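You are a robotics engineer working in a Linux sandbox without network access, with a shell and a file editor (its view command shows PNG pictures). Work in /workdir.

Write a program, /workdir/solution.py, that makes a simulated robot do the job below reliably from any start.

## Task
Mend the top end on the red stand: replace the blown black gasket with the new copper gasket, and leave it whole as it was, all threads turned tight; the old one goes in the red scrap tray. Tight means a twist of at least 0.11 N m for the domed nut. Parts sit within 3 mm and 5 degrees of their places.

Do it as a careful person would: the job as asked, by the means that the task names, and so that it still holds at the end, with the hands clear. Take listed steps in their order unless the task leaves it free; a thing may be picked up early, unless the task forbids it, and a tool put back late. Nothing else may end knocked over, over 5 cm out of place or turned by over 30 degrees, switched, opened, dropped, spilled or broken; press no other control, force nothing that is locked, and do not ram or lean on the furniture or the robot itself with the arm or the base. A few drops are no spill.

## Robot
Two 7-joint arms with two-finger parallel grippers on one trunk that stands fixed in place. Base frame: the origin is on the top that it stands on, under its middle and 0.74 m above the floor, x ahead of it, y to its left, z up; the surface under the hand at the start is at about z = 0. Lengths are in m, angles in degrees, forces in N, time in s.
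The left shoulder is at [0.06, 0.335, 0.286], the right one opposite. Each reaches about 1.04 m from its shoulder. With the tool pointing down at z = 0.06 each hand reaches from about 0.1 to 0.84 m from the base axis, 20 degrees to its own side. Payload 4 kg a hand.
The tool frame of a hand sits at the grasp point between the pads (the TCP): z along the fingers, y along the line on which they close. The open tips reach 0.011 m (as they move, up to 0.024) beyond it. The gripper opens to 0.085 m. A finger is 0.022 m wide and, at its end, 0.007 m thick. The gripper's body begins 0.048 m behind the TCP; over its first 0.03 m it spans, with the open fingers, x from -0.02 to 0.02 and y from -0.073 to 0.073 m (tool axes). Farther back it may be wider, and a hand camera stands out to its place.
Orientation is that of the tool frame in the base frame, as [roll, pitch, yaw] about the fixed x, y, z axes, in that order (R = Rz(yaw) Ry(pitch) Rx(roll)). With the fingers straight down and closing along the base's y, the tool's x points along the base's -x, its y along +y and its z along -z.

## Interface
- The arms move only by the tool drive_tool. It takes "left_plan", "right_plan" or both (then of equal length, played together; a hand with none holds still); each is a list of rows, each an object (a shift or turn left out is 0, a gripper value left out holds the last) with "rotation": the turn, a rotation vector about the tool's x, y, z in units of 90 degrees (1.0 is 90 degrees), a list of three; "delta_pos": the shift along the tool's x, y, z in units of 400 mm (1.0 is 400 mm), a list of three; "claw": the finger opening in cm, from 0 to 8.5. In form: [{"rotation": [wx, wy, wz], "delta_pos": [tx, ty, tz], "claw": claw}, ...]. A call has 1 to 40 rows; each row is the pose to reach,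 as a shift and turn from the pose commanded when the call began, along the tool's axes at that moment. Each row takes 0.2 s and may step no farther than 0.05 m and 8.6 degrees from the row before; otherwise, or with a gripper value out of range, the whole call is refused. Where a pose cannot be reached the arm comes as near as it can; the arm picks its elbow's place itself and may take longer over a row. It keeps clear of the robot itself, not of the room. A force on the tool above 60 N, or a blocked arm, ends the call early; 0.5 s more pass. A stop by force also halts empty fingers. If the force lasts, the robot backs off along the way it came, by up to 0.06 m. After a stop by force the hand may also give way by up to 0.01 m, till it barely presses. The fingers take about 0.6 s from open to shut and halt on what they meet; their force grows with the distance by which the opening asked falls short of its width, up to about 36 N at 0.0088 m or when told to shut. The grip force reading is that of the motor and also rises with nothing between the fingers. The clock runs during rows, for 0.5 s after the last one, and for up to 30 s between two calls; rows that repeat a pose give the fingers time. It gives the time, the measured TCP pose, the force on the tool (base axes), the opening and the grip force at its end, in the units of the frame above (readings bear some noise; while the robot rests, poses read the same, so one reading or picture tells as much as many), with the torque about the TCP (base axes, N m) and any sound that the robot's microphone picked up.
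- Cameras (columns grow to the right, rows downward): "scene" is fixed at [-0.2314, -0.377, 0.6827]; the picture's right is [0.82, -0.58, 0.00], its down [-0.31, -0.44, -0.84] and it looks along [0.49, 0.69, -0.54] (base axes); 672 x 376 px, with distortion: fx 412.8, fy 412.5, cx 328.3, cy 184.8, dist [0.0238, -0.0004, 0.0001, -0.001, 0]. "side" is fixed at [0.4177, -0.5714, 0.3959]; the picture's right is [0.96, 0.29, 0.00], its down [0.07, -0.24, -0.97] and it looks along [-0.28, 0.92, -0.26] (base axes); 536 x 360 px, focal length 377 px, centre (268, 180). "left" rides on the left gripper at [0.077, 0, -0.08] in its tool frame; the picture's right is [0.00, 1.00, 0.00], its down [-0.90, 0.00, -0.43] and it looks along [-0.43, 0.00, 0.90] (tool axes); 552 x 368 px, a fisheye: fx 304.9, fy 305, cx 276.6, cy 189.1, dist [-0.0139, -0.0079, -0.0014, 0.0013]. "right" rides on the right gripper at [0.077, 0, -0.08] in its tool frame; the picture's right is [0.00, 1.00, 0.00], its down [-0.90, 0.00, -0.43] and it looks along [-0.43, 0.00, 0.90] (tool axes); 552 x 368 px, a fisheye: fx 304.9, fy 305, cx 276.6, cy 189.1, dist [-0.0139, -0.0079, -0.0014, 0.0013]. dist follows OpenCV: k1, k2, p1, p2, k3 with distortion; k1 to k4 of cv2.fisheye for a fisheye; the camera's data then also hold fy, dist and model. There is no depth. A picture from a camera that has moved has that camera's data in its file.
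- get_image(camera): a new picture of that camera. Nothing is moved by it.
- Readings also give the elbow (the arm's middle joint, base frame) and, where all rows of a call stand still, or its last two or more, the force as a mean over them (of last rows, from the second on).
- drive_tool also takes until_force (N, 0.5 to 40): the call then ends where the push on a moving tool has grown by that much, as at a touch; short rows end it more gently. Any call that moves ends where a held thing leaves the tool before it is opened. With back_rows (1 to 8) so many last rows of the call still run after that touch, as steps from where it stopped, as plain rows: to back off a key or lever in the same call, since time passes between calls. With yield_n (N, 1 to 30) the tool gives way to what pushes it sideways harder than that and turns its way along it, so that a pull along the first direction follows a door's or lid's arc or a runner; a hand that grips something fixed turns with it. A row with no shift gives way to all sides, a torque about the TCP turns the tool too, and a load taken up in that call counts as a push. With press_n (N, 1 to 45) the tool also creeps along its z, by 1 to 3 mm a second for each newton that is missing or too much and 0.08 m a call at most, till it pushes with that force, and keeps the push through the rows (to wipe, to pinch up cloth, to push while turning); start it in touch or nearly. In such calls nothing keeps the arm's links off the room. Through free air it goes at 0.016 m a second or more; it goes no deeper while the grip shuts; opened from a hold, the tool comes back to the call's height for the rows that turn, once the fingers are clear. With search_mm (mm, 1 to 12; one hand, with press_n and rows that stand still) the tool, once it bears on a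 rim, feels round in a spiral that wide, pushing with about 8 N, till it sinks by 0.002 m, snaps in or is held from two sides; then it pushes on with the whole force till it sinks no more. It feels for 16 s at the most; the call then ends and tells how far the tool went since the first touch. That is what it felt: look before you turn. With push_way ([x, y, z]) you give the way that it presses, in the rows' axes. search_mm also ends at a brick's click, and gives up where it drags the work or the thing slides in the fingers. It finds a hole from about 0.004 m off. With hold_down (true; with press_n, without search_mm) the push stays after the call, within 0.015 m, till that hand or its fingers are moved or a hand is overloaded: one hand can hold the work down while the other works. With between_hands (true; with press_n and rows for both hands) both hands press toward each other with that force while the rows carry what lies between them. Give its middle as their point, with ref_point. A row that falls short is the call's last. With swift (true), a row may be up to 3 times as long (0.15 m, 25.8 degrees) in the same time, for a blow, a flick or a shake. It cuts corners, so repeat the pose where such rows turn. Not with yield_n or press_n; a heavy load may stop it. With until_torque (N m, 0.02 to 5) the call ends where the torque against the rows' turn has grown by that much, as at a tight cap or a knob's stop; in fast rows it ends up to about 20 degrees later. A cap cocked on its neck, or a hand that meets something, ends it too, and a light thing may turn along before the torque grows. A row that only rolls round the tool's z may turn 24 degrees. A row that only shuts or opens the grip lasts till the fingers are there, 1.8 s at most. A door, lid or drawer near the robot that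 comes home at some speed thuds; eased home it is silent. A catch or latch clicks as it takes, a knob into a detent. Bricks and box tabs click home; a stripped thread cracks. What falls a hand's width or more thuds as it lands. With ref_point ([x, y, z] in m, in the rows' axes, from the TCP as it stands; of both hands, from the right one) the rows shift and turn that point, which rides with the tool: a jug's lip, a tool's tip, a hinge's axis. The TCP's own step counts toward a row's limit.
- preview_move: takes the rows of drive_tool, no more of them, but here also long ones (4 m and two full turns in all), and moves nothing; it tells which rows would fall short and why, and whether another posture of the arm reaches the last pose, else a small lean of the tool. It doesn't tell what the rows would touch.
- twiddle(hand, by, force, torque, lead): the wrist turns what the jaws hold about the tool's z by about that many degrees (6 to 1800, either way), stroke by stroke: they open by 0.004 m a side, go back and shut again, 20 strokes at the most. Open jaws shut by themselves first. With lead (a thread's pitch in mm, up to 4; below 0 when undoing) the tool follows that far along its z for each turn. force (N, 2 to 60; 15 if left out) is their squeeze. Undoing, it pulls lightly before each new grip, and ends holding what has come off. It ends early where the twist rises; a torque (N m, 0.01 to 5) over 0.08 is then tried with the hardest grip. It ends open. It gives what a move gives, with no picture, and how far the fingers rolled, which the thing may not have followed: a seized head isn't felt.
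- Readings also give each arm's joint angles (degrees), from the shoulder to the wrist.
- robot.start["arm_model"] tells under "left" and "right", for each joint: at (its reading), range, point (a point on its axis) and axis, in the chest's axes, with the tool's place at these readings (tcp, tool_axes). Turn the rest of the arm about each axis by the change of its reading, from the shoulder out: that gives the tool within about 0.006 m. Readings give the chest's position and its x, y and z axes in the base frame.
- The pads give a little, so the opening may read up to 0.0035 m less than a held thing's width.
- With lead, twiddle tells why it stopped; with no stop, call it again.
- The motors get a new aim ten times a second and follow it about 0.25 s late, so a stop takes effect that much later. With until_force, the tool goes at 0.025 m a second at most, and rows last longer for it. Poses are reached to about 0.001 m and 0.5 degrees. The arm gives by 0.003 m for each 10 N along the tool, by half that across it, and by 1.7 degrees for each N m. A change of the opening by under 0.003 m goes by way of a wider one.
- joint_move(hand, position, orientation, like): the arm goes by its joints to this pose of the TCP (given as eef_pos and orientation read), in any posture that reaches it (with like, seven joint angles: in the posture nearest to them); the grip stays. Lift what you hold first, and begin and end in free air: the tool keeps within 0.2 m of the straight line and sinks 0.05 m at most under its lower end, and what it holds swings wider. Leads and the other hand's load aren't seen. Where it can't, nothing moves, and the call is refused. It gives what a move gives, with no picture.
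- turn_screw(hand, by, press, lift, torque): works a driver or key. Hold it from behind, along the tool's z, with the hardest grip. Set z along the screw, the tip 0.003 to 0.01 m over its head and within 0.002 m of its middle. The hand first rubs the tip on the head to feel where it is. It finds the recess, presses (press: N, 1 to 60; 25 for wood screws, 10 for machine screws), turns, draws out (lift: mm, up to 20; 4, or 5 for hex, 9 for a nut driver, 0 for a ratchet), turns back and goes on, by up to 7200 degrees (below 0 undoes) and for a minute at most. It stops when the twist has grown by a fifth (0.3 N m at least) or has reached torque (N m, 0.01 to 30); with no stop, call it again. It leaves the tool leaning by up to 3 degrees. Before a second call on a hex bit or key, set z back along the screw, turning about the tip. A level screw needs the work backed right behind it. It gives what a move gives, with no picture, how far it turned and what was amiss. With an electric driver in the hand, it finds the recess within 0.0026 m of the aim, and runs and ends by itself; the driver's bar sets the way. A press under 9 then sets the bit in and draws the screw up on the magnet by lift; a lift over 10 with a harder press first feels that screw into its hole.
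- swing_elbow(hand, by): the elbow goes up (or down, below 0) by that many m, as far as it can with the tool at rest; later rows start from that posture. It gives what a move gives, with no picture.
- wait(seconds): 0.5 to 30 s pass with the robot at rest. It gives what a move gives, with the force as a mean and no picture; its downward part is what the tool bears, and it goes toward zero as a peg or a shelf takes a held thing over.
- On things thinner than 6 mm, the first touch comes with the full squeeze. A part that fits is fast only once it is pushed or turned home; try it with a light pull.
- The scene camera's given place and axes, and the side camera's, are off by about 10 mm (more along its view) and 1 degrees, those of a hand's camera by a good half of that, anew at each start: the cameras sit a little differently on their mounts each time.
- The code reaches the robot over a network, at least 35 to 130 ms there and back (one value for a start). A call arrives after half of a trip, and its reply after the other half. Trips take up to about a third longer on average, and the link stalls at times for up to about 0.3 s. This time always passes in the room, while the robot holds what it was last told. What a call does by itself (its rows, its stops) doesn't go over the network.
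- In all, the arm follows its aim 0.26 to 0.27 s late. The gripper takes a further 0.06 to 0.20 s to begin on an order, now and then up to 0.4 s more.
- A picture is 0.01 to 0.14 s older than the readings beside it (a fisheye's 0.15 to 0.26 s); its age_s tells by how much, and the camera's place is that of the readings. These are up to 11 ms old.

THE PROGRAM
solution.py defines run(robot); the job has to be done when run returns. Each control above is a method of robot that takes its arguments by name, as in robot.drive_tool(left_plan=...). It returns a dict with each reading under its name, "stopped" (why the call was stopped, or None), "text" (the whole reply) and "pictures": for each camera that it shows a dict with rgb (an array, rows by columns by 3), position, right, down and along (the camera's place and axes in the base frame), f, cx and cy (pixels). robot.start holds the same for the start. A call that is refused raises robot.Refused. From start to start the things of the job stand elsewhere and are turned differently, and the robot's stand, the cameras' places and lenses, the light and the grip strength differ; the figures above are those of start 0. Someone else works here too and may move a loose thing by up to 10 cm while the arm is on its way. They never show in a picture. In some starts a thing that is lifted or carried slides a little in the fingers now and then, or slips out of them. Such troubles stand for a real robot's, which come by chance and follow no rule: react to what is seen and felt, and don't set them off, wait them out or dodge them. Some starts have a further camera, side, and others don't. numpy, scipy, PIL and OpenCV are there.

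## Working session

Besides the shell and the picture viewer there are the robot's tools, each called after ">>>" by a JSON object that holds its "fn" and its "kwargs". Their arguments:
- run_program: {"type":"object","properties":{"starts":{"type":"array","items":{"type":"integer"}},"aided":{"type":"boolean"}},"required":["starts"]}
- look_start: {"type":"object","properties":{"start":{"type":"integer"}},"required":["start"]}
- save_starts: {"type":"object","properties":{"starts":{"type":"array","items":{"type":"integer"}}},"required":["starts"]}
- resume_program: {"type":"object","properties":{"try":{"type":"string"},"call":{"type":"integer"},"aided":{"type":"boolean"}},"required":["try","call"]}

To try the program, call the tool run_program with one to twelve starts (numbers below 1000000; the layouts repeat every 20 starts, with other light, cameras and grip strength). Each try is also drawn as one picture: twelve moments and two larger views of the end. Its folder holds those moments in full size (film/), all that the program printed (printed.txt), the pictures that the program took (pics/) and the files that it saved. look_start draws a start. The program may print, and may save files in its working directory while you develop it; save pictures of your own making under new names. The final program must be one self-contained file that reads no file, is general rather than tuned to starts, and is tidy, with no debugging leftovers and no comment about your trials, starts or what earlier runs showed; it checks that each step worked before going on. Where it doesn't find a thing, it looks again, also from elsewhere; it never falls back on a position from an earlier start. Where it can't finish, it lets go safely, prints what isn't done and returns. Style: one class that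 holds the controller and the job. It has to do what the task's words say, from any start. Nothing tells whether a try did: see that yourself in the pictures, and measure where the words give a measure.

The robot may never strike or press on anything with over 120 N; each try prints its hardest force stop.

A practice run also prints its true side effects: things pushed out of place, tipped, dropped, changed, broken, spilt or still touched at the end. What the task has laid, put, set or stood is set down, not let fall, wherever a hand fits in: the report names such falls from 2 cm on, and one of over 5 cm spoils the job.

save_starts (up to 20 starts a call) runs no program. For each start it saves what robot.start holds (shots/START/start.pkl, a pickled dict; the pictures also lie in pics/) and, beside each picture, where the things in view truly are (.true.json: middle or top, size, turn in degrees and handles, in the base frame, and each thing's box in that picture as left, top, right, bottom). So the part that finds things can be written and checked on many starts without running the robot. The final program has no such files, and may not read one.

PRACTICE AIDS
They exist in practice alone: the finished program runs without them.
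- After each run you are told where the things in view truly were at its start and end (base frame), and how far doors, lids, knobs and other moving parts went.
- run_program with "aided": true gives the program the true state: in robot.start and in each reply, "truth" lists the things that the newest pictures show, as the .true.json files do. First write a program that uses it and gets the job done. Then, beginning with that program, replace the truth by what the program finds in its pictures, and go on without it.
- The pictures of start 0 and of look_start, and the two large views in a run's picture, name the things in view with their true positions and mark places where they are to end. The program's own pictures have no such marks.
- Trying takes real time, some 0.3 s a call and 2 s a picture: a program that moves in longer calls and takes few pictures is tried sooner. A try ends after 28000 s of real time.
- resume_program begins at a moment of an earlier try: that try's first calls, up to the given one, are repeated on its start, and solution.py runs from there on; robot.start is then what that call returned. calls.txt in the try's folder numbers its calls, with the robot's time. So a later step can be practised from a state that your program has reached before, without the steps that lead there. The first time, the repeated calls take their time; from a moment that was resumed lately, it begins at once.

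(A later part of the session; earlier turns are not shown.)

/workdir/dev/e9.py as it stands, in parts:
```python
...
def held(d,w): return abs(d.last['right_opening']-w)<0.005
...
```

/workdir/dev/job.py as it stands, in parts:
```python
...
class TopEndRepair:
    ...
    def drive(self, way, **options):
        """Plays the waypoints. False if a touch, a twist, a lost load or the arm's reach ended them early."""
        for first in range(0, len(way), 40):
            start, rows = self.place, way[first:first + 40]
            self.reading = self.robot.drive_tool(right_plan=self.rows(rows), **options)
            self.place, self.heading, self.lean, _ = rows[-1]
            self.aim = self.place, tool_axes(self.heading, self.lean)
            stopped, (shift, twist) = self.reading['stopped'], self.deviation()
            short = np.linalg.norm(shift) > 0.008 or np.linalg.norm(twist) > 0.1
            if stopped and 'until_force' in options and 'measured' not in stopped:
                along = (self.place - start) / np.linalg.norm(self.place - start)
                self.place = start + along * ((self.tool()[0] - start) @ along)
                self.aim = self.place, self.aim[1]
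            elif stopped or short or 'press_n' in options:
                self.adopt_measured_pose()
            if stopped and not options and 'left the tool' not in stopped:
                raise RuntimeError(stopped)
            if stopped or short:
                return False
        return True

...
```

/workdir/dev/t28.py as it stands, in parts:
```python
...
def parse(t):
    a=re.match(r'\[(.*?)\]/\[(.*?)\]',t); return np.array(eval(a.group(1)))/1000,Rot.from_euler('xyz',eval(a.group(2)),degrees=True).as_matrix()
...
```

```bash
cd /workdir/dev; sed -n 800,1100p job.py
```

```text
    # ---------------------------------------------------------------- nuts

    def measure_stroke(self, nut):
        """Finds the headings between which the hand can turn over a stud: whole flats, starting square on."""
        self.untwist()
        stud, facing = nut['stud'], bearing(nut['stud'] - RIGHT_BASE)
        outward = max(bearing(stud - LEFT_BASE), -60)
        hand = self.first_reachable((level(stud, 0.225), outward + off, 0) for off in (0, 30, -30, 60, 120))
        if not hand:
            raise RuntimeError(f'{nut["name"]} is out of reach')
        self.travel(*hand, opening=None if self.holds(NUT_WIDTH) else NUT_OPEN)
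        ends = []
        for side in (-1, 1):
            headings = np.r_[np.arange(self.heading, facing + side * WRIST_RANGE, side * 8)[:39], facing + side * WRIST_RANGE]
            count = self.reach([(level(stud, NUT_SEAT + NUT_GRIP), heading, 0, None) for heading in headings])
            ends.append(headings[max(count - 1, 0)])
        stroke = (ends[1] - ends[0]) // 60 * 60
        if stroke < 60:
            raise RuntimeError(f'there is no room to turn {nut["name"]}')
        low = ends[0] + (bearing(self.engine[1][:, 1]) - ends[0]) % 60
        nut['low'] = low if low + stroke <= ends[1] else (ends[0] + ends[1] - stroke) / 2
        nut['high'] = nut['low'] + stroke

    def regrip(self, place, heading):
        """Waypoints that open the fingers, roll to the heading and shut them on the nut again."""
        return [(*self.here(), NUT_OPEN), (self.place, self.heading, 0, None),
                *self.line((self.place, self.heading, 0), (place, heading, 0)), (place, heading, 0, 0.0)]

    def comes_off(self, nut):
        """Pulls lightly on the gripped nut. True if it follows the hand past the end of the thread."""
        self.feel(level(nut['stud'], THREAD_START + NUT_GRIP + 0.009), 5)
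        return self.holds(NUT_WIDTH) and self.tool()[0][2] > THREAD_START + NUT_GRIP + 0.005

    def unscrew(self, nut, height):
        """Turns the nut up its stud from that height, stroke by stroke, until it is off or the fingers find none."""
        stroke = nut['high'] - nut['low']
        for turned in np.arange(0, 3300, stroke):
            place = level(nut['stud'], min(height + PITCH * turned / 360, THREAD_START) + NUT_GRIP)
            end = place + up(PITCH * stroke / 360 + 0.0012)
            self.drive(self.regrip(place, nut['low']) + self.line((place, nut['low'], 0), (end, nut['high'], 0))
                       + [(end, nut['high'], 0, None)])
            nearly_off = height + PITCH * (turned + stroke) / 360 > THREAD_START - 0.0018
            if not self.holds(NUT_WIDTH) or nearly_off and self.comes_off(nut):
                return
        raise RuntimeError(f'{nut["name"]} does not come off')

    def take_from_stud(self, nut, height):
        """Unscrews the nut that stands at that height on its stud. False if there is none."""
        self.measure_stroke(nut)
        self.move(self.place, nut['low'])
        if not self.feel(level(nut['stud'], height + NUT_GRIP), 8):
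            self.unscrew(nut, height)
        return self.holds(NUT_WIDTH)

    def stand_nut(self, nut, need=NUT_ROOM, lean=0):
        """Sets the held nut down on its stud's side of the engine. True if it is seen upright there."""
        outward = self.engine[0] + 4 * (nut['stud'] - self.engine[0])
        parked = self.opening() > 0.011 and self.set_down(nut['name'], outward, need, ALL_ROUND, lean, 2.5)
        nut.update(place=level(self.fingertips()), heading=self.heading)
        return parked and self.still_stands(nut)

    def park_nut(self, nut):
        nut.update(place=level(self.fingertips()), centred=True)
        if not (self.holds(NUT_WIDTH) and self.stand_nut(nut)):
            self.recover_nut(nut, [])

    def still_stands(self, nut):
        """Hovers over the place where the nut was left. True if it is seen upright there."""
        self.untwist()
        hand = self.first_reachable([(level(nut['place'], 0.08), nut['heading'], 0)])
        pose = hand and self.travel(*hand, opening=0.03) and self.see_nut(self.look(), nut['place'], 0.33)
        if pose and not (nut['centred'] and apart(pose[0], nut['place']) < 0.003):
            nut.update(place=pose[0], centred=False)
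        return bool(pose) and tilt(pose) < 45

    def take_off_nuts(self):
        for nut in self.nuts:
            if not self.take_from_stud(nut, NUT_SEAT):
                raise RuntimeError(f'the fingers get no hold of {nut["name"]}')
            self.park_nut(nut)

    def nut_room(self, place, heading, lean):
        """What room the hand and the open fingers have to spare for taking a nut here, on the bench or on the engine."""
        corners = place + np.array([(x, y, 0) for x in (-0.011, 0, 0.011) for y in (-0.021, 0.021)]) @ turn('z', heading).T
        if place[2] == 0:
            hand, fingers = self.air_room(place[None], heading, lean)[0], self.clearance('ground', corners)
        else:
            hand, fingers = 1 if lean == 0 else -1, np.min([apart(corners, nut['stud']) for nut in self.nuts], axis=0) - 0.011
        for nut in self.nuts:
            if nut['name'] in self.taken:
                fingers = np.minimum(fingers, apart(corners, nut['place']) - 0.009)
        return min(hand, 0.006), np.clip(fingers, 0, 0.006).mean()

    def nut_grasps(self, place, avoid):
        """The hand's poses that have room to take a nut at this place, the best first."""
        merits = {}
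        for heading, lean in itertools.product(ALL_ROUND, (0, -20)):
            hand, fingers = self.nut_room(place, heading, lean)
            if hand > -0.002:
                merits[heading, lean] = (hand + 4 * fingers + 0.0001 * lean
                                         - 0.01 * sum(abs(wrap(heading - other, 180)) < 25 for other in avoid))
        return (pinching(place + up(NUT_GRIP), *way) for way in sorted(merits, key=merits.get, reverse=True))

    def hover_over_nut(self, hand):
        """Comes down gently to look at a nut from over the grasp. False if something is in the way."""
        hover = hand[0] + up(0.052)
        self.travel(level(hover, max(hover[2] + 0.01, RISE_HEIGHT)), *hand[1:], opening=0.03)
        return not self.feel(hover, 5)

    def suspects(self, last):
        """Yields places where a nut may be: its last place, if any, then where the engine's top or the bench has changed.

        The bench has also changed where the gaskets went and came from; those places come last."""
        yield from last
        gaskets = np.array([self.poses[name][0] for name in (OLD_GASKET['name'], 'rest')])
        for least in (0.13, 0.08):
            pairs = [(self.look_from([before['hand']]), before) for before in self.overviews]
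            pairs = [pair for pair in pairs if pair[0]]
            for place in self.changes(pairs, NUT_SEAT, 0.18):
                if (np.abs((place - self.engine[0]) @ self.engine[1])[:2] < (0.036, 0.042)).all():
                    yield place
            yield from sorted(self.changes(pairs, 0, least), key=lambda place: apart(gaskets, place).min() < 0.08)[:12]

    def find_nut(self, nut, failures):
        """The pose of the nut, with the hand left hovering over it; None if it is nowhere to be seen.

        `failures` holds the place and heading of each grasp that has failed so far."""
        others = [other['stud'] for other in self.nuts] + [other['place'] for other in self.nuts if other['name'] in self.taken]
        for place in self.suspects([] if failures else [nut['place']]):
            for _ in range(2):
                avoid = [heading for where, heading in failures if apart(where, place) < 0.012]
                if len(avoid) > 2 or any(apart(place, other) < 0.011 for other in others):
                    break
                self.untwist()
                hand = self.first_reachable(self.nut_grasps(place, avoid))
                pose = hand and self.hover_over_nut(hand) and self.see_nut(self.look(), place, 0.4, others)
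                if not pose:
                    break
                if apart(pose[0], place) < 0.011:
                    return pose
                place = pose[0]
        return None

    def pinch_nut(self, hand):
        """Feels down to whatever the nut lies on and grips it there, any way up. False if that failed."""
        self.move(level(hand[0], self.place[2]))
        self.settle()
        self.feel(hand[0] - up(0.01), 3)
        self.move(self.place + up(0.0015))
        self.grip(0.0)
        if 0.012 < self.opening() < 0.022 and not self.feel(self.place + up(0.01), 8):
            return True
        self.grip(0.03)
        return False

    def right_nut(self, nut, pose, failures):
        """Takes the nut below the hand to a free place. True if it stands upright there.

        One on its side is taken with the hand leaning toward its dome and set down leaning the other way;
        where there is no room for that, it is first laid where there is."""
        hand, need, lean = pinching(pose[0] + up(NUT_GRIP), self.heading, self.lean), NUT_ROOM, self.lean
        if tilt(pose) > 45:
            dome = bearing(pose[1][:, 2])
            room, fingers = self.nut_room(pose[0], dome, -20)
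            lifting = room > -0.002 and fingers > 0.0055 and not failures and self.first_reachable(
                [pinching(pose[0] + level(0.003 * pose[1][:, 2], NUT_GRIP), dome, -20)])
            if lifting:
                self.hover_over_nut(lifting)
                hand, lean = lifting, 50
            else:
                need = {**NUT_ROOM, 'next': [(dome - self.heading, -20)]}
        if not self.pinch_nut(hand):
            failures.append((pose[0], self.heading))
            return False
        failures.clear()
        return self.stand_nut(nut, need, lean)

    def recover_nut(self, nut, failures):
        """Finds a nut that is not as it was left, be it back on its stud, and stands it on a free place."""
        for _ in range(2 * ATTEMPTS):
            self.taken.pop(nut['name'], None)
            nut['centred'] = False
            on_stud = apart(nut['place'], nut['stud']) < 0.05 and not failures and self.take_from_stud(nut, THREAD_START)
            pose = not on_stud and self.find_nut(nut, failures)
            if not (on_stud or pose or self.take_from_stud(nut, THREAD_START)):
                raise RuntimeError(f'{nut["name"]} is nowhere to be seen')
            if self.right_nut(nut, pose, failures) if pose else self.stand_nut(nut):
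                return
        raise RuntimeError(f'{nut["name"]} cannot be stood upright')

    def fetch_nut(self, nut):
        """Picks the nut up from the bench, on the tool's axis. False if that failed."""
        if not self.still_stands(nut):
            self.recover_nut(nut, [])
            return False
        self.taken.pop(nut['name'], None)
        self.travel(level(nut['place'], 0.048), self.heading)
        if not self.feel(level(nut['place'], NUT_GRIP), 6):
            self.grip(0.0)
            if not nut['centred']:
                self.centre_nut()
            if self.holds(NUT_WIDTH):
                return True
        self.put_down()
        self.recover_nut(nut, [(nut['place'], self.heading)])
        return False

    def centre_nut(self):
        """Shuts the fingers on the standing nut from other sides, which slides it onto the tool's axis."""
        middle, place = self.heading, self.place[None]
        for heading in (middle + 60, middle - 60, middle):
            room = min(self.air_room(place, heading), self.ground_room(place, heading, NUT_ROOM) + 0.006)
            if heading == middle or room > 0 and self.reach([(self.place, heading, 0, None)]):
                self.drive(self.regrip(self.place, heading))

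    def start_nut(self, nut):
        """Sets the held nut over the tip of its stud. False if it does not sink onto the thread."""
        sunk = THREAD_START + NUT_GRIP + 0.002
        self.measure_stroke(nut)
        if not (self.holds(NUT_WIDTH) and self.move(self.place, nut['high'])
                and self.travel(level(nut['stud'], STUD_TOP + NUT_GRIP + 0.007), nut['high'])):
            return False
        self.feel(level(nut['stud'], sunk - 0.008), 3)
        if self.holds(NUT_WIDTH) and self.tool()[0][2] > sunk:
            self.drive([(*self.here(), None)] * 3, press_n=5, search_mm=3)
        return self.holds(NUT_WIDTH) and self.tool()[0][2] < sunk + 0.002 and apart(self.place, nut['stud']) < 0.004

    def run_down(self, nut):
        """Turns the started nut down until it resists. Gives the degrees turned, or 0 if the thread did not take."""
        stroke = nut['high'] - nut['low']
        way = [(level(nut['stud'], self.place[2]), nut['high'], 0, None)]
        for turned in np.arange(stroke, 3300, stroke):
            end = level(nut['stud'], max(THREAD_START - PITCH * turned / 360, NUT_SEAT) + NUT_GRIP)
            self.drive(way)
            if not self.drive(self.line(self.here(), (end - up(0.0006), nut['low'], 0)), until_torque=0.1):
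                turned -= self.heading - nut['low']
                if turned > 1800 or self.tighten(nut) >= TORQUE_ENOUGH:
                    return turned
            if not self.holds(NUT_WIDTH) or turned - stroke < 600 <= turned and self.comes_off(nut):
                return 0
            way = self.regrip(end, nut['high'])
        return 0

    def tighten(self, nut):
        """Turns the gripped nut on in small steps until the twist is reached or the jaws begin to give.

        Gives the highest twist that lasted for three steps."""
        place, twists, narrowest = level(nut['stud'], self.place[2]), [], self.opening()
        for _ in range(36):
            if self.heading - 4 < nut['low']:
                self.drive(self.regrip(place, self.heading + 60))
            self.drive([(place, self.heading - 4, 0, None)] * 2)
            twists.append(self.reading['right_moment'][2])
            narrowest = min(narrowest, self.opening())
            giving = narrowest < NUT_WIDTH + 0.0005 and self.opening() > narrowest + 0.001
            if len(twists) >= 3 and (np.mean(twists[-3:]) > TORQUE_AIM or giving):
                break
        nut['flats'] = self.heading + 12
        return float(np.convolve(twists, np.ones(3) / 3, 'valid').max()) if self.holds(NUT_WIDTH) else 0.0

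    def put_on_nut(self, nut):
        for _ in range(2 * ATTEMPTS):
            if not self.fetch_nut(nut):
                continue
            turned = self.start_nut(nut) and self.run_down(nut)
            if turned > 1800:
                self.drive(self.regrip(level(nut['stud'], NUT_SEAT + NUT_GRIP), self.heading))
                self.tighten(nut)
                self.release()
                return
            if self.holds(NUT_WIDTH) and apart(self.place, nut['stud']) < 0.004 and not self.comes_off(nut):
                self.unscrew(nut, self.tool()[0][2] - NUT_GRIP - 0.001)
            self.park_nut(nut)
        raise RuntimeError(f'{nut["name"]} does not go onto its stud')

    def put_on_nuts(self):
        for nut in self.nuts:
            self.put_on_nut(nut)

    def check_nuts(self):
        """Goes over all nuts crosswise once more, now that the head is drawn down, and measures their twist."""
        for nut in self.nuts:
            for _ in range(3):
                self.travel(level(nut['stud'], 0.225), nut['high'] - (nut['high'] - nut['flats']) % 60, opening=NUT_OPEN)
                self.feel(level(nut['stud'], NUT_SEAT + NUT_GRIP), 8)
                self.grip(0.0)
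                twist = self.tighten(nut)
                self.release()
                if twist >= TORQUE_ENOUGH:
                    print(f'{nut["name"]} is tight: {twist:.2f} N m')
                    break
            else:
                raise RuntimeError(f'{nut["name"]} bears only {twist:.2f} N m')

    # ---------------------------------------------------------------- head and gaskets

    @staticmethod
    def head_headings(pose):
        return bearing(pose[1][:, 1]) + np.array([0, 180])
```

```bash
cd /workdir/dev; sed -n 1100,1331p job.py
```

```text
    def grasps(self, model, pose):
        """Yields the hand's poses that can take the part, the best first."""
        if model is HEAD:
            for heading in self.head_headings(pose):
                yield pose[0] + pose[1] @ HEAD_GRIP, heading, 0
            return
        heading, tab = bearing(pose[1][:, 0]) + 90, pose[0] + pose[1] @ TAB_GRIP
        if tab[2] < 0.012:    # lying flat, it is caught between the corners of the pads
            corner = level(pose[0] + pose[1] @ (0, -0.058, 0), np.clip(tab[2], 0.002, 0.004) - 0.007)
            for lean in (15, 20, 10):
                yield corner - tool_axes(heading, lean) @ (-0.011, 0, tip_reach(TAB_WIDTH)), heading, lean
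            return
        for lean in (15, 10, 5, 0):
            yield tab - PINCH * tool_axes(heading, lean)[:, 2], heading, lean

    def approach(self, model):
        """Hovers over the part's grip, having seen the part from there or else from afar. Gives its pose and the grasp."""
        seen_from_afar = False
        for _ in range(ATTEMPTS):
            self.untwist()
            pose = self.poses[model['name']]
            hand = self.first_reachable(self.grasps(model, pose))
            if hand:
                hover = max(hand[0][2] + 0.085, 0.22 if apart(hand[0], self.engine[0]) < 0.1 else 0)
                self.travel(level(hand[0], hover), *hand[1:], opening=HEAD_OPEN if model is HEAD else TAB_OPEN)
                if seen_from_afar:
                    return pose, hand
            seen = self.find(model, *([self.look()] if hand else []))
            if hand and np.linalg.norm(seen[0] - pose[0]) < 0.012:
                seen_from_afar = apart(self.place, hand[0]) > 0.001
                hand = not seen_from_afar and self.first_reachable(self.grasps(model, seen))
                if hand and abs(hand[1] - self.heading) < 7:
                    return seen, hand
        raise RuntimeError(f'the {model["name"]} is out of reach')

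    def take(self, model, pose, hand):
        """Grips the part below the hovering hand and lifts it clear. False if it is not in the fingers then."""
        width, force, leeway = (HEAD_WIDTH, 15, 0.007) if model is HEAD else (TAB_WIDTH, 6, 0.012)
        self.move(level(hand[0], self.place[2]), *hand[1:])
        self.settle()
        touched = self.feel(hand[0], force / 2 + 1)
        if touched and self.place[2] > hand[0][2] + leeway:
            self.move(self.place + up(0.05))
            return False
        if model is OLD_GASKET and self.seated(pose, GASKET_SEAT):
            close = self.best_fit(self.look(), model, [self.gasket_seat], 'xyZ')
            if close and apart(close[0], self.engine[0]) < 0.002:
                self.gasket_seat = pose = close
        flat = touched and model is not HEAD
        if flat:    # pressed down and squeezed gently at first, or the pads would ride up over the tab
            self.move(self.place - up(0.002))
        self.grip(width - 0.003 if flat else 0.0)
        self.note_held(model, pose)
        if flat or self.holds(width):
            self.feel(self.place + up(0.012), 10 + force)
        if flat:
            self.grip(0.0)
        if self.holds(width) and apart(pose[0], self.engine[0]) < 0.03:
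            if model is HEAD and self.seated(self.poses[OLD_GASKET['name']], GASKET_SEAT):
                self.leave_gasket()
            clear = self.place + up(STUD_TOP + 0.014 - self.held_pose()[0][2] + 0.07 * np.sin(np.radians(tilt(pose))))
            for _ in range(ATTEMPTS):
                if not self.feel(clear, force) or not self.holds(width):
                    break
        if self.holds(width) and self.see_held() and (apart(pose[0], self.engine[0]) > 0.03
                                                      or self.held_pose()[0][2] > STUD_TOP + 0.004):
            return True
        self.put_down()
        return False

    def leave_gasket(self):
        """Raises the held head most of the way up the studs. If the old gasket comes along, starts over."""
        low, heading = self.place, self.heading
        rim = self.gasket_seat[0] + GASKET_RIM @ self.gasket_seat[1].T
        for _ in range(ATTEMPTS):
            self.feel(low + up(0.06), 15)
            view = self.look()
            shown = self.project(view, rim[self.visible(view, rim)])
            if not self.holds(HEAD_WIDTH) or not len(shown) or np.median(self.sample(view, shown[None])) < DARK:
                return
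            self.feel(low - up(0.014), 8)
            self.feel(low - up(0.008), 25)
            self.drive([(self.place + (x, y, 0), heading + angle, 0, None) for x, y, angle in (
                (0.002, 0, 0), (-0.002, 0, 0), (0, 0.002, 0), (0, -0.002, 0), (0, 0, 3), (0, 0, -3), (0, 0, 0)) for _ in range(3)])

    def seated(self, pose, height):
        return (np.linalg.norm(pose[0] - self.engine[0] - up(height)) < 0.003
                and Rotation.from_matrix(pose[1] @ self.engine[1].T).magnitude() < np.radians(4))

    def lower_onto_studs(self, seat, width, force):
        """Threads the held part over the studs and lets go of it on its seat. False if it did not get there."""
        hand = self.first_reachable([self.hand_for((level(seat[0], STUD_TOP + 0.012), seat[1]))])
        if not hand or not self.travel(*hand):
            return False
        for attempt in range(2 * ATTEMPTS):
            if not self.holds(width) or not self.see_held():
                return False
            place, heading, lean = self.hand_for(seat)
            height = self.held_pose()[0][2] - seat[0][2]
            if height < 0.003:
                self.release()
                return True
            self.move(place + up(height + (0.002 if attempt else -0.003)), heading, lean)
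            if not attempt:
                self.settle()
            self.feel(place - up(0.004), force + attempt / 2)
            if self.holds(width) and attempt % 2 and self.held_pose()[0][2] > STUD_TOP - 0.006:
                self.drive([(*self.here(), None)] * 3, press_n=5, search_mm=4)
                self.feel(level(self.place, place[2] - 0.004), force)
        return False

    def park_head(self):
        if not (self.holds(HEAD_WIDTH) and self.set_down(HEAD['name'], self.engine[0], HEAD_ROOM, [self.heading], self.lean, 8)):
            self.put_down()

    def take_off_head(self):
        for _ in range(2 * ATTEMPTS):
            pose, hand = self.approach(HEAD)
            if pose[0][2] < 0.01:
                self.taken[HEAD['name']] = pose[0], HEAD_ROOM['radius']
                return
            if self.take(HEAD, pose, hand):
                self.park_head()
        raise RuntimeError('the head does not come off')

    def put_on_head(self):
        for _ in range(2 * ATTEMPTS):
            pose, hand = self.approach(HEAD)
            if self.seated(pose, HEAD_SEAT):
                self.taken.pop(HEAD['name'], None)
                return
            if self.take(HEAD, pose, hand) and not self.lower_onto_studs(raised(self.engine, HEAD_SEAT), HEAD_WIDTH, 8):
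                self.move(level(self.place, max(self.place[2], STUD_TOP + 0.014 + HEAD_GRIP[2])), step=0.01)
                self.park_head()
        raise RuntimeError('the head does not go onto its seat')

    def lay_in_tray(self):
        """Lays the held gasket flat in the tray, whichever way round the arm can. False if it is not let go there."""
        for attempt in range(ATTEMPTS):
            tray = self.find(TRAY) if attempt else self.poses[TRAY['name']]
            if not self.holds(TAB_WIDTH) or not self.see_held():
                return False
            ways = sorted((tray[1], tray[1] @ turn('z', 180)), key=lambda axes: -axes[:, 1] @ self.engine[1][:, 1])
            goals = [self.hand_for((level(tray[0], TRAY_FLOOR) + axes @ (0, 0.019, 0), axes)) for axes in ways]
            hand = self.first_reachable((place, heading, min(lean, most)) for most in (30, 8) for place, heading, lean in goals)
            if not hand:
                raise RuntimeError('the scrap tray is out of reach')
            if not self.travel(hand[0] + up(0.04), *hand[1:]):
                return False
            still = self.best_fit(self.look(), TRAY, [tray], 'xyZ')
            if still and apart(still[0], tray[0]) < 0.008:
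                self.feel(hand[0] - up(0.003), 3)
                if not self.see_held():
                    return False
                if self.in_tray(self.held_pose()):
                    self.release()
                    return True
        return False

    def in_tray(self, pose):
        tray = self.poses[TRAY['name']]
        outline = (pose[0] + OLD_GASKET['points'] @ pose[1].T - tray[0]) @ tray[1]
        return bool((np.abs(outline) < [0.061, 0.084, 0.02]).all())

    def scrap_old_gasket(self):
        for _ in range(2 * ATTEMPTS):
            pose, hand = self.approach(OLD_GASKET)
            if not self.take(OLD_GASKET, pose, hand):
                continue
            if not self.lay_in_tray():
                self.put_down()
            self.move(level(self.place, max(self.place[2], 0.2)))
            view = self.look()
            self.find(TRAY, view)
            if self.in_tray(self.find(OLD_GASKET, view)):
                return
        raise RuntimeError('the old gasket does not get into the tray')

    def put_on_new_gasket(self):
        for _ in range(2 * ATTEMPTS):
            pose, hand = self.approach(NEW_GASKET)
            if self.seated(pose, GASKET_SEAT):
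                return
            if self.take(NEW_GASKET, pose, hand) and not self.lower_onto_studs(self.gasket_seat, TAB_WIDTH, 3):
                self.put_down()
        raise RuntimeError('the new gasket does not go onto its seat')

    def inspect(self):
        """A last look from above, with the hand clear: the head on its seat, the old gasket in the tray."""
        self.move(level(self.place, 0.3))
        for view in self.look_around(self.engine[0]):
            pose = self.best_fit(view, ENGINE, [self.engine], 'xyzZ')
            if pose and self.seated(pose, 0):
                self.find(TRAY, view)
                if not self.in_tray(self.find(OLD_GASKET, view)):
                    self.scrap_old_gasket()
                return
        raise RuntimeError('the top end does not look whole')

    # ---------------------------------------------------------------- the job

    def repair(self):
        steps = [('find the parts', self.survey),
                 ('take off the nuts', self.take_off_nuts),
                 ('lift off the head', self.take_off_head),
                 ('put the old gasket in the scrap tray', self.scrap_old_gasket),
                 ('lay the new gasket', self.put_on_new_gasket),
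                 ('put the head back', self.put_on_head),
                 ('screw on the nuts', self.put_on_nuts),
                 ('check that the nuts are tight', self.check_nuts),
                 ('inspect the work', self.inspect)]
        for done, (_, step) in enumerate(steps):
            try:
                step()
            except (RuntimeError, self.robot.Refused) as trouble:
                print(f'Stopped: {trouble}. Not done: {", ".join(name for name, _ in steps[done:])}.')
                self.give_up()
                return
        print('The top end is mended.')

    def give_up(self):
        try:
            self.adopt_measured_pose()
            self.put_down()
            self.move(level(self.place, max(self.place[2], 0.3)))
        except (RuntimeError, self.robot.Refused) as trouble:
            print(f'The hand could not be drawn clear: {trouble}.')


def run(robot):
    TopEndRepair(robot).repair()
```

```bash
cd /workdir/dev; python -m pyflakes job.py 2>&1 | head; python - <<'E'
import ast,re
s=open('job.py').read()
t=ast.parse(s)
names=set()
for n in ast.walk(t):
    if isinstance(n,ast.FunctionDef): names.add(n.name)
for n in t.body:
    if isinstance(n,ast.Assign):
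        for x in ast.walk(n.targets[0]):
            if isinstance(x,ast.Name): names.add(x.id)
for k in sorted(names):
    c=len(re.findall(r'\b'+k+r'\b',s))
    if c<2: print('unused',k)
print(max(len(l) for l in s.splitlines()))
print(re.findall(r'open\(|truth|pickle|imwrite|\.save\(',s))
E
cp job.py ../solution.py; ls ../runs | tail -3; d=$(ls -d ../runs/029*154*); ls $d; head -30 $d/calls.txt; grep -ci "left the tool" $d/calls.txt
```

```text
python3.13: No module named pyflakes
unused __init__
unused run
136
[]
029_start158
029_start159
029_start160
calls.txt
film
film.png
log.txt
pics
printed.txt
solution.py
state.pkl
v000.pkl
v001.pkl
v002.pkl
v003.pkl
v004.pkl
v005.pkl
v006.pkl
v007.pkl
v008.pkl
v009.pkl
v010.pkl
v011.pkl
v012.pkl
v013.pkl
v014.pkl
v015.pkl
v016.pkl
v017.pkl
v018.pkl
v019.pkl
v020.pkl
v021.pkl
v022.pkl
v023.pkl
v024.pkl
v025.pkl
v026.pkl
v027.pkl
v028.pkl
v029.pkl
v030.pkl
v031.pkl
v032.pkl
v033.pkl
v034.pkl
v035.pkl
v036.pkl
v037.pkl
v038.pkl
v039.pkl
v040.pkl
v041.pkl
v042.pkl
v043.pkl
v044.pkl
v045.pkl
v046.pkl
v047.pkl
v048.pkl
v049.pkl
1 16.2 s joint_move
2 16.3 s preview_move
3 16.5 s preview_move
4 19.3 s drive_tool
5 19.5 s get_image
6 23.7 s joint_move
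7 23.9 s preview_move
8 24.0 s preview_move
9 26.7 s drive_tool
10 27.0 s get_image
11 27.2 s preview_move
12 27.4 s preview_move
13 30.8 s drive_tool
14 31.0 s get_image
15 31.1 s preview_move
16 31.3 s preview_move
17 34.8 s drive_tool
18 34.9 s get_image
19 35.1 s preview_move
20 35.2 s preview_move
21 37.6 s drive_tool
22 37.8 s get_image
23 37.9 s preview_move
24 38.0 s preview_move
25 41.9 s drive_tool
26 42.0 s get_image
27 45.2 s preview_move
28 45.3 s preview_move
29 45.5 s preview_move
30 48.7 s drive_tool
0
```

```bash
cd /workdir/dev; python - <<'E'
s=open('job.py').read()
def rep(a,b):
    global s
    assert s.count(a)==1,a
    s=s.replace(a,b)
rep("""            if stopped and not options and 'left the tool' not in stopped:
                raise RuntimeError(stopped)
""","""            if stopped and 'left the tool' in stopped:
                print(f'The {self.held[0]["name"] if self.held else "load"} has slipped out of the fingers.')
            elif stopped and not options:
                raise RuntimeError(stopped)
""")
rep("""        \"\"\"Finds a nut that is not as it was left, be it back on its stud, and stands it on a free place.\"\"\"
""","""        \"\"\"Finds a nut that is not as it was left, be it back on its stud, and stands it on a free place.\"\"\"
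        print(f'{nut["name"]} is not where it should be: looking for it.')
""")
open('job.py','w').write(s)
E
diff job.py job_v6.py; cp job.py job_v7.py; timeout 550 python mock2.py 1 17,900 2>&1 | tail -15; cp job.py ../solution.py; cmp job.py ../solution.py && echo copied
```

```text
260,262c260
<             if stopped and 'left the tool' in stopped:
<                 print(f'The {self.held[0]["name"] if self.held else "load"} has slipped out of the fingers.')
<             elif stopped and not options:
---
>             if stopped and not options and 'left the tool' not in stopped:
982d979
<         print(f'{nut["name"]} is not where it should be: looking for it.')
nut 1 is tight: 0.42 N m
nut 2 is tight: 0.42 N m
nut 3 is tight: 0.42 N m
nut 4 is tight: 0.42 N m
The top end is mended.
1 850 269 300 [('nut drop', np.float64(0.0)), ('nut drop', np.float64(0.0)), ('nut drop', np.float64(0.0)), ('nut drop', np.float64(0.0)), ('head', np.float64(0.0)), ('old gasket', np.float64(0.0)), ('new gasket', np.float64(0.0)), ('head', np.float64(0.0))] [-39, -39, -39, -39]
nut 1 is tight: 0.42 N m
nut 2 is tight: 0.42 N m
nut 3 is tight: 0.42 N m
nut 4 is tight: 0.42 N m
The top end is mended.
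17 852 270 300 [('nut drop', np.float64(0.0)), ('nut drop', np.float64(0.0)), ('nut drop', np.float64(0.0)), ('nut drop', np.float64(0.0)), ('head', np.float64(0.0)), ('old gasket', np.float64(0.0)), ('new gasket', np.float64(0.0)), ('head', np.float64(0.0))] [-39, -39, -39, -39]
copied
```

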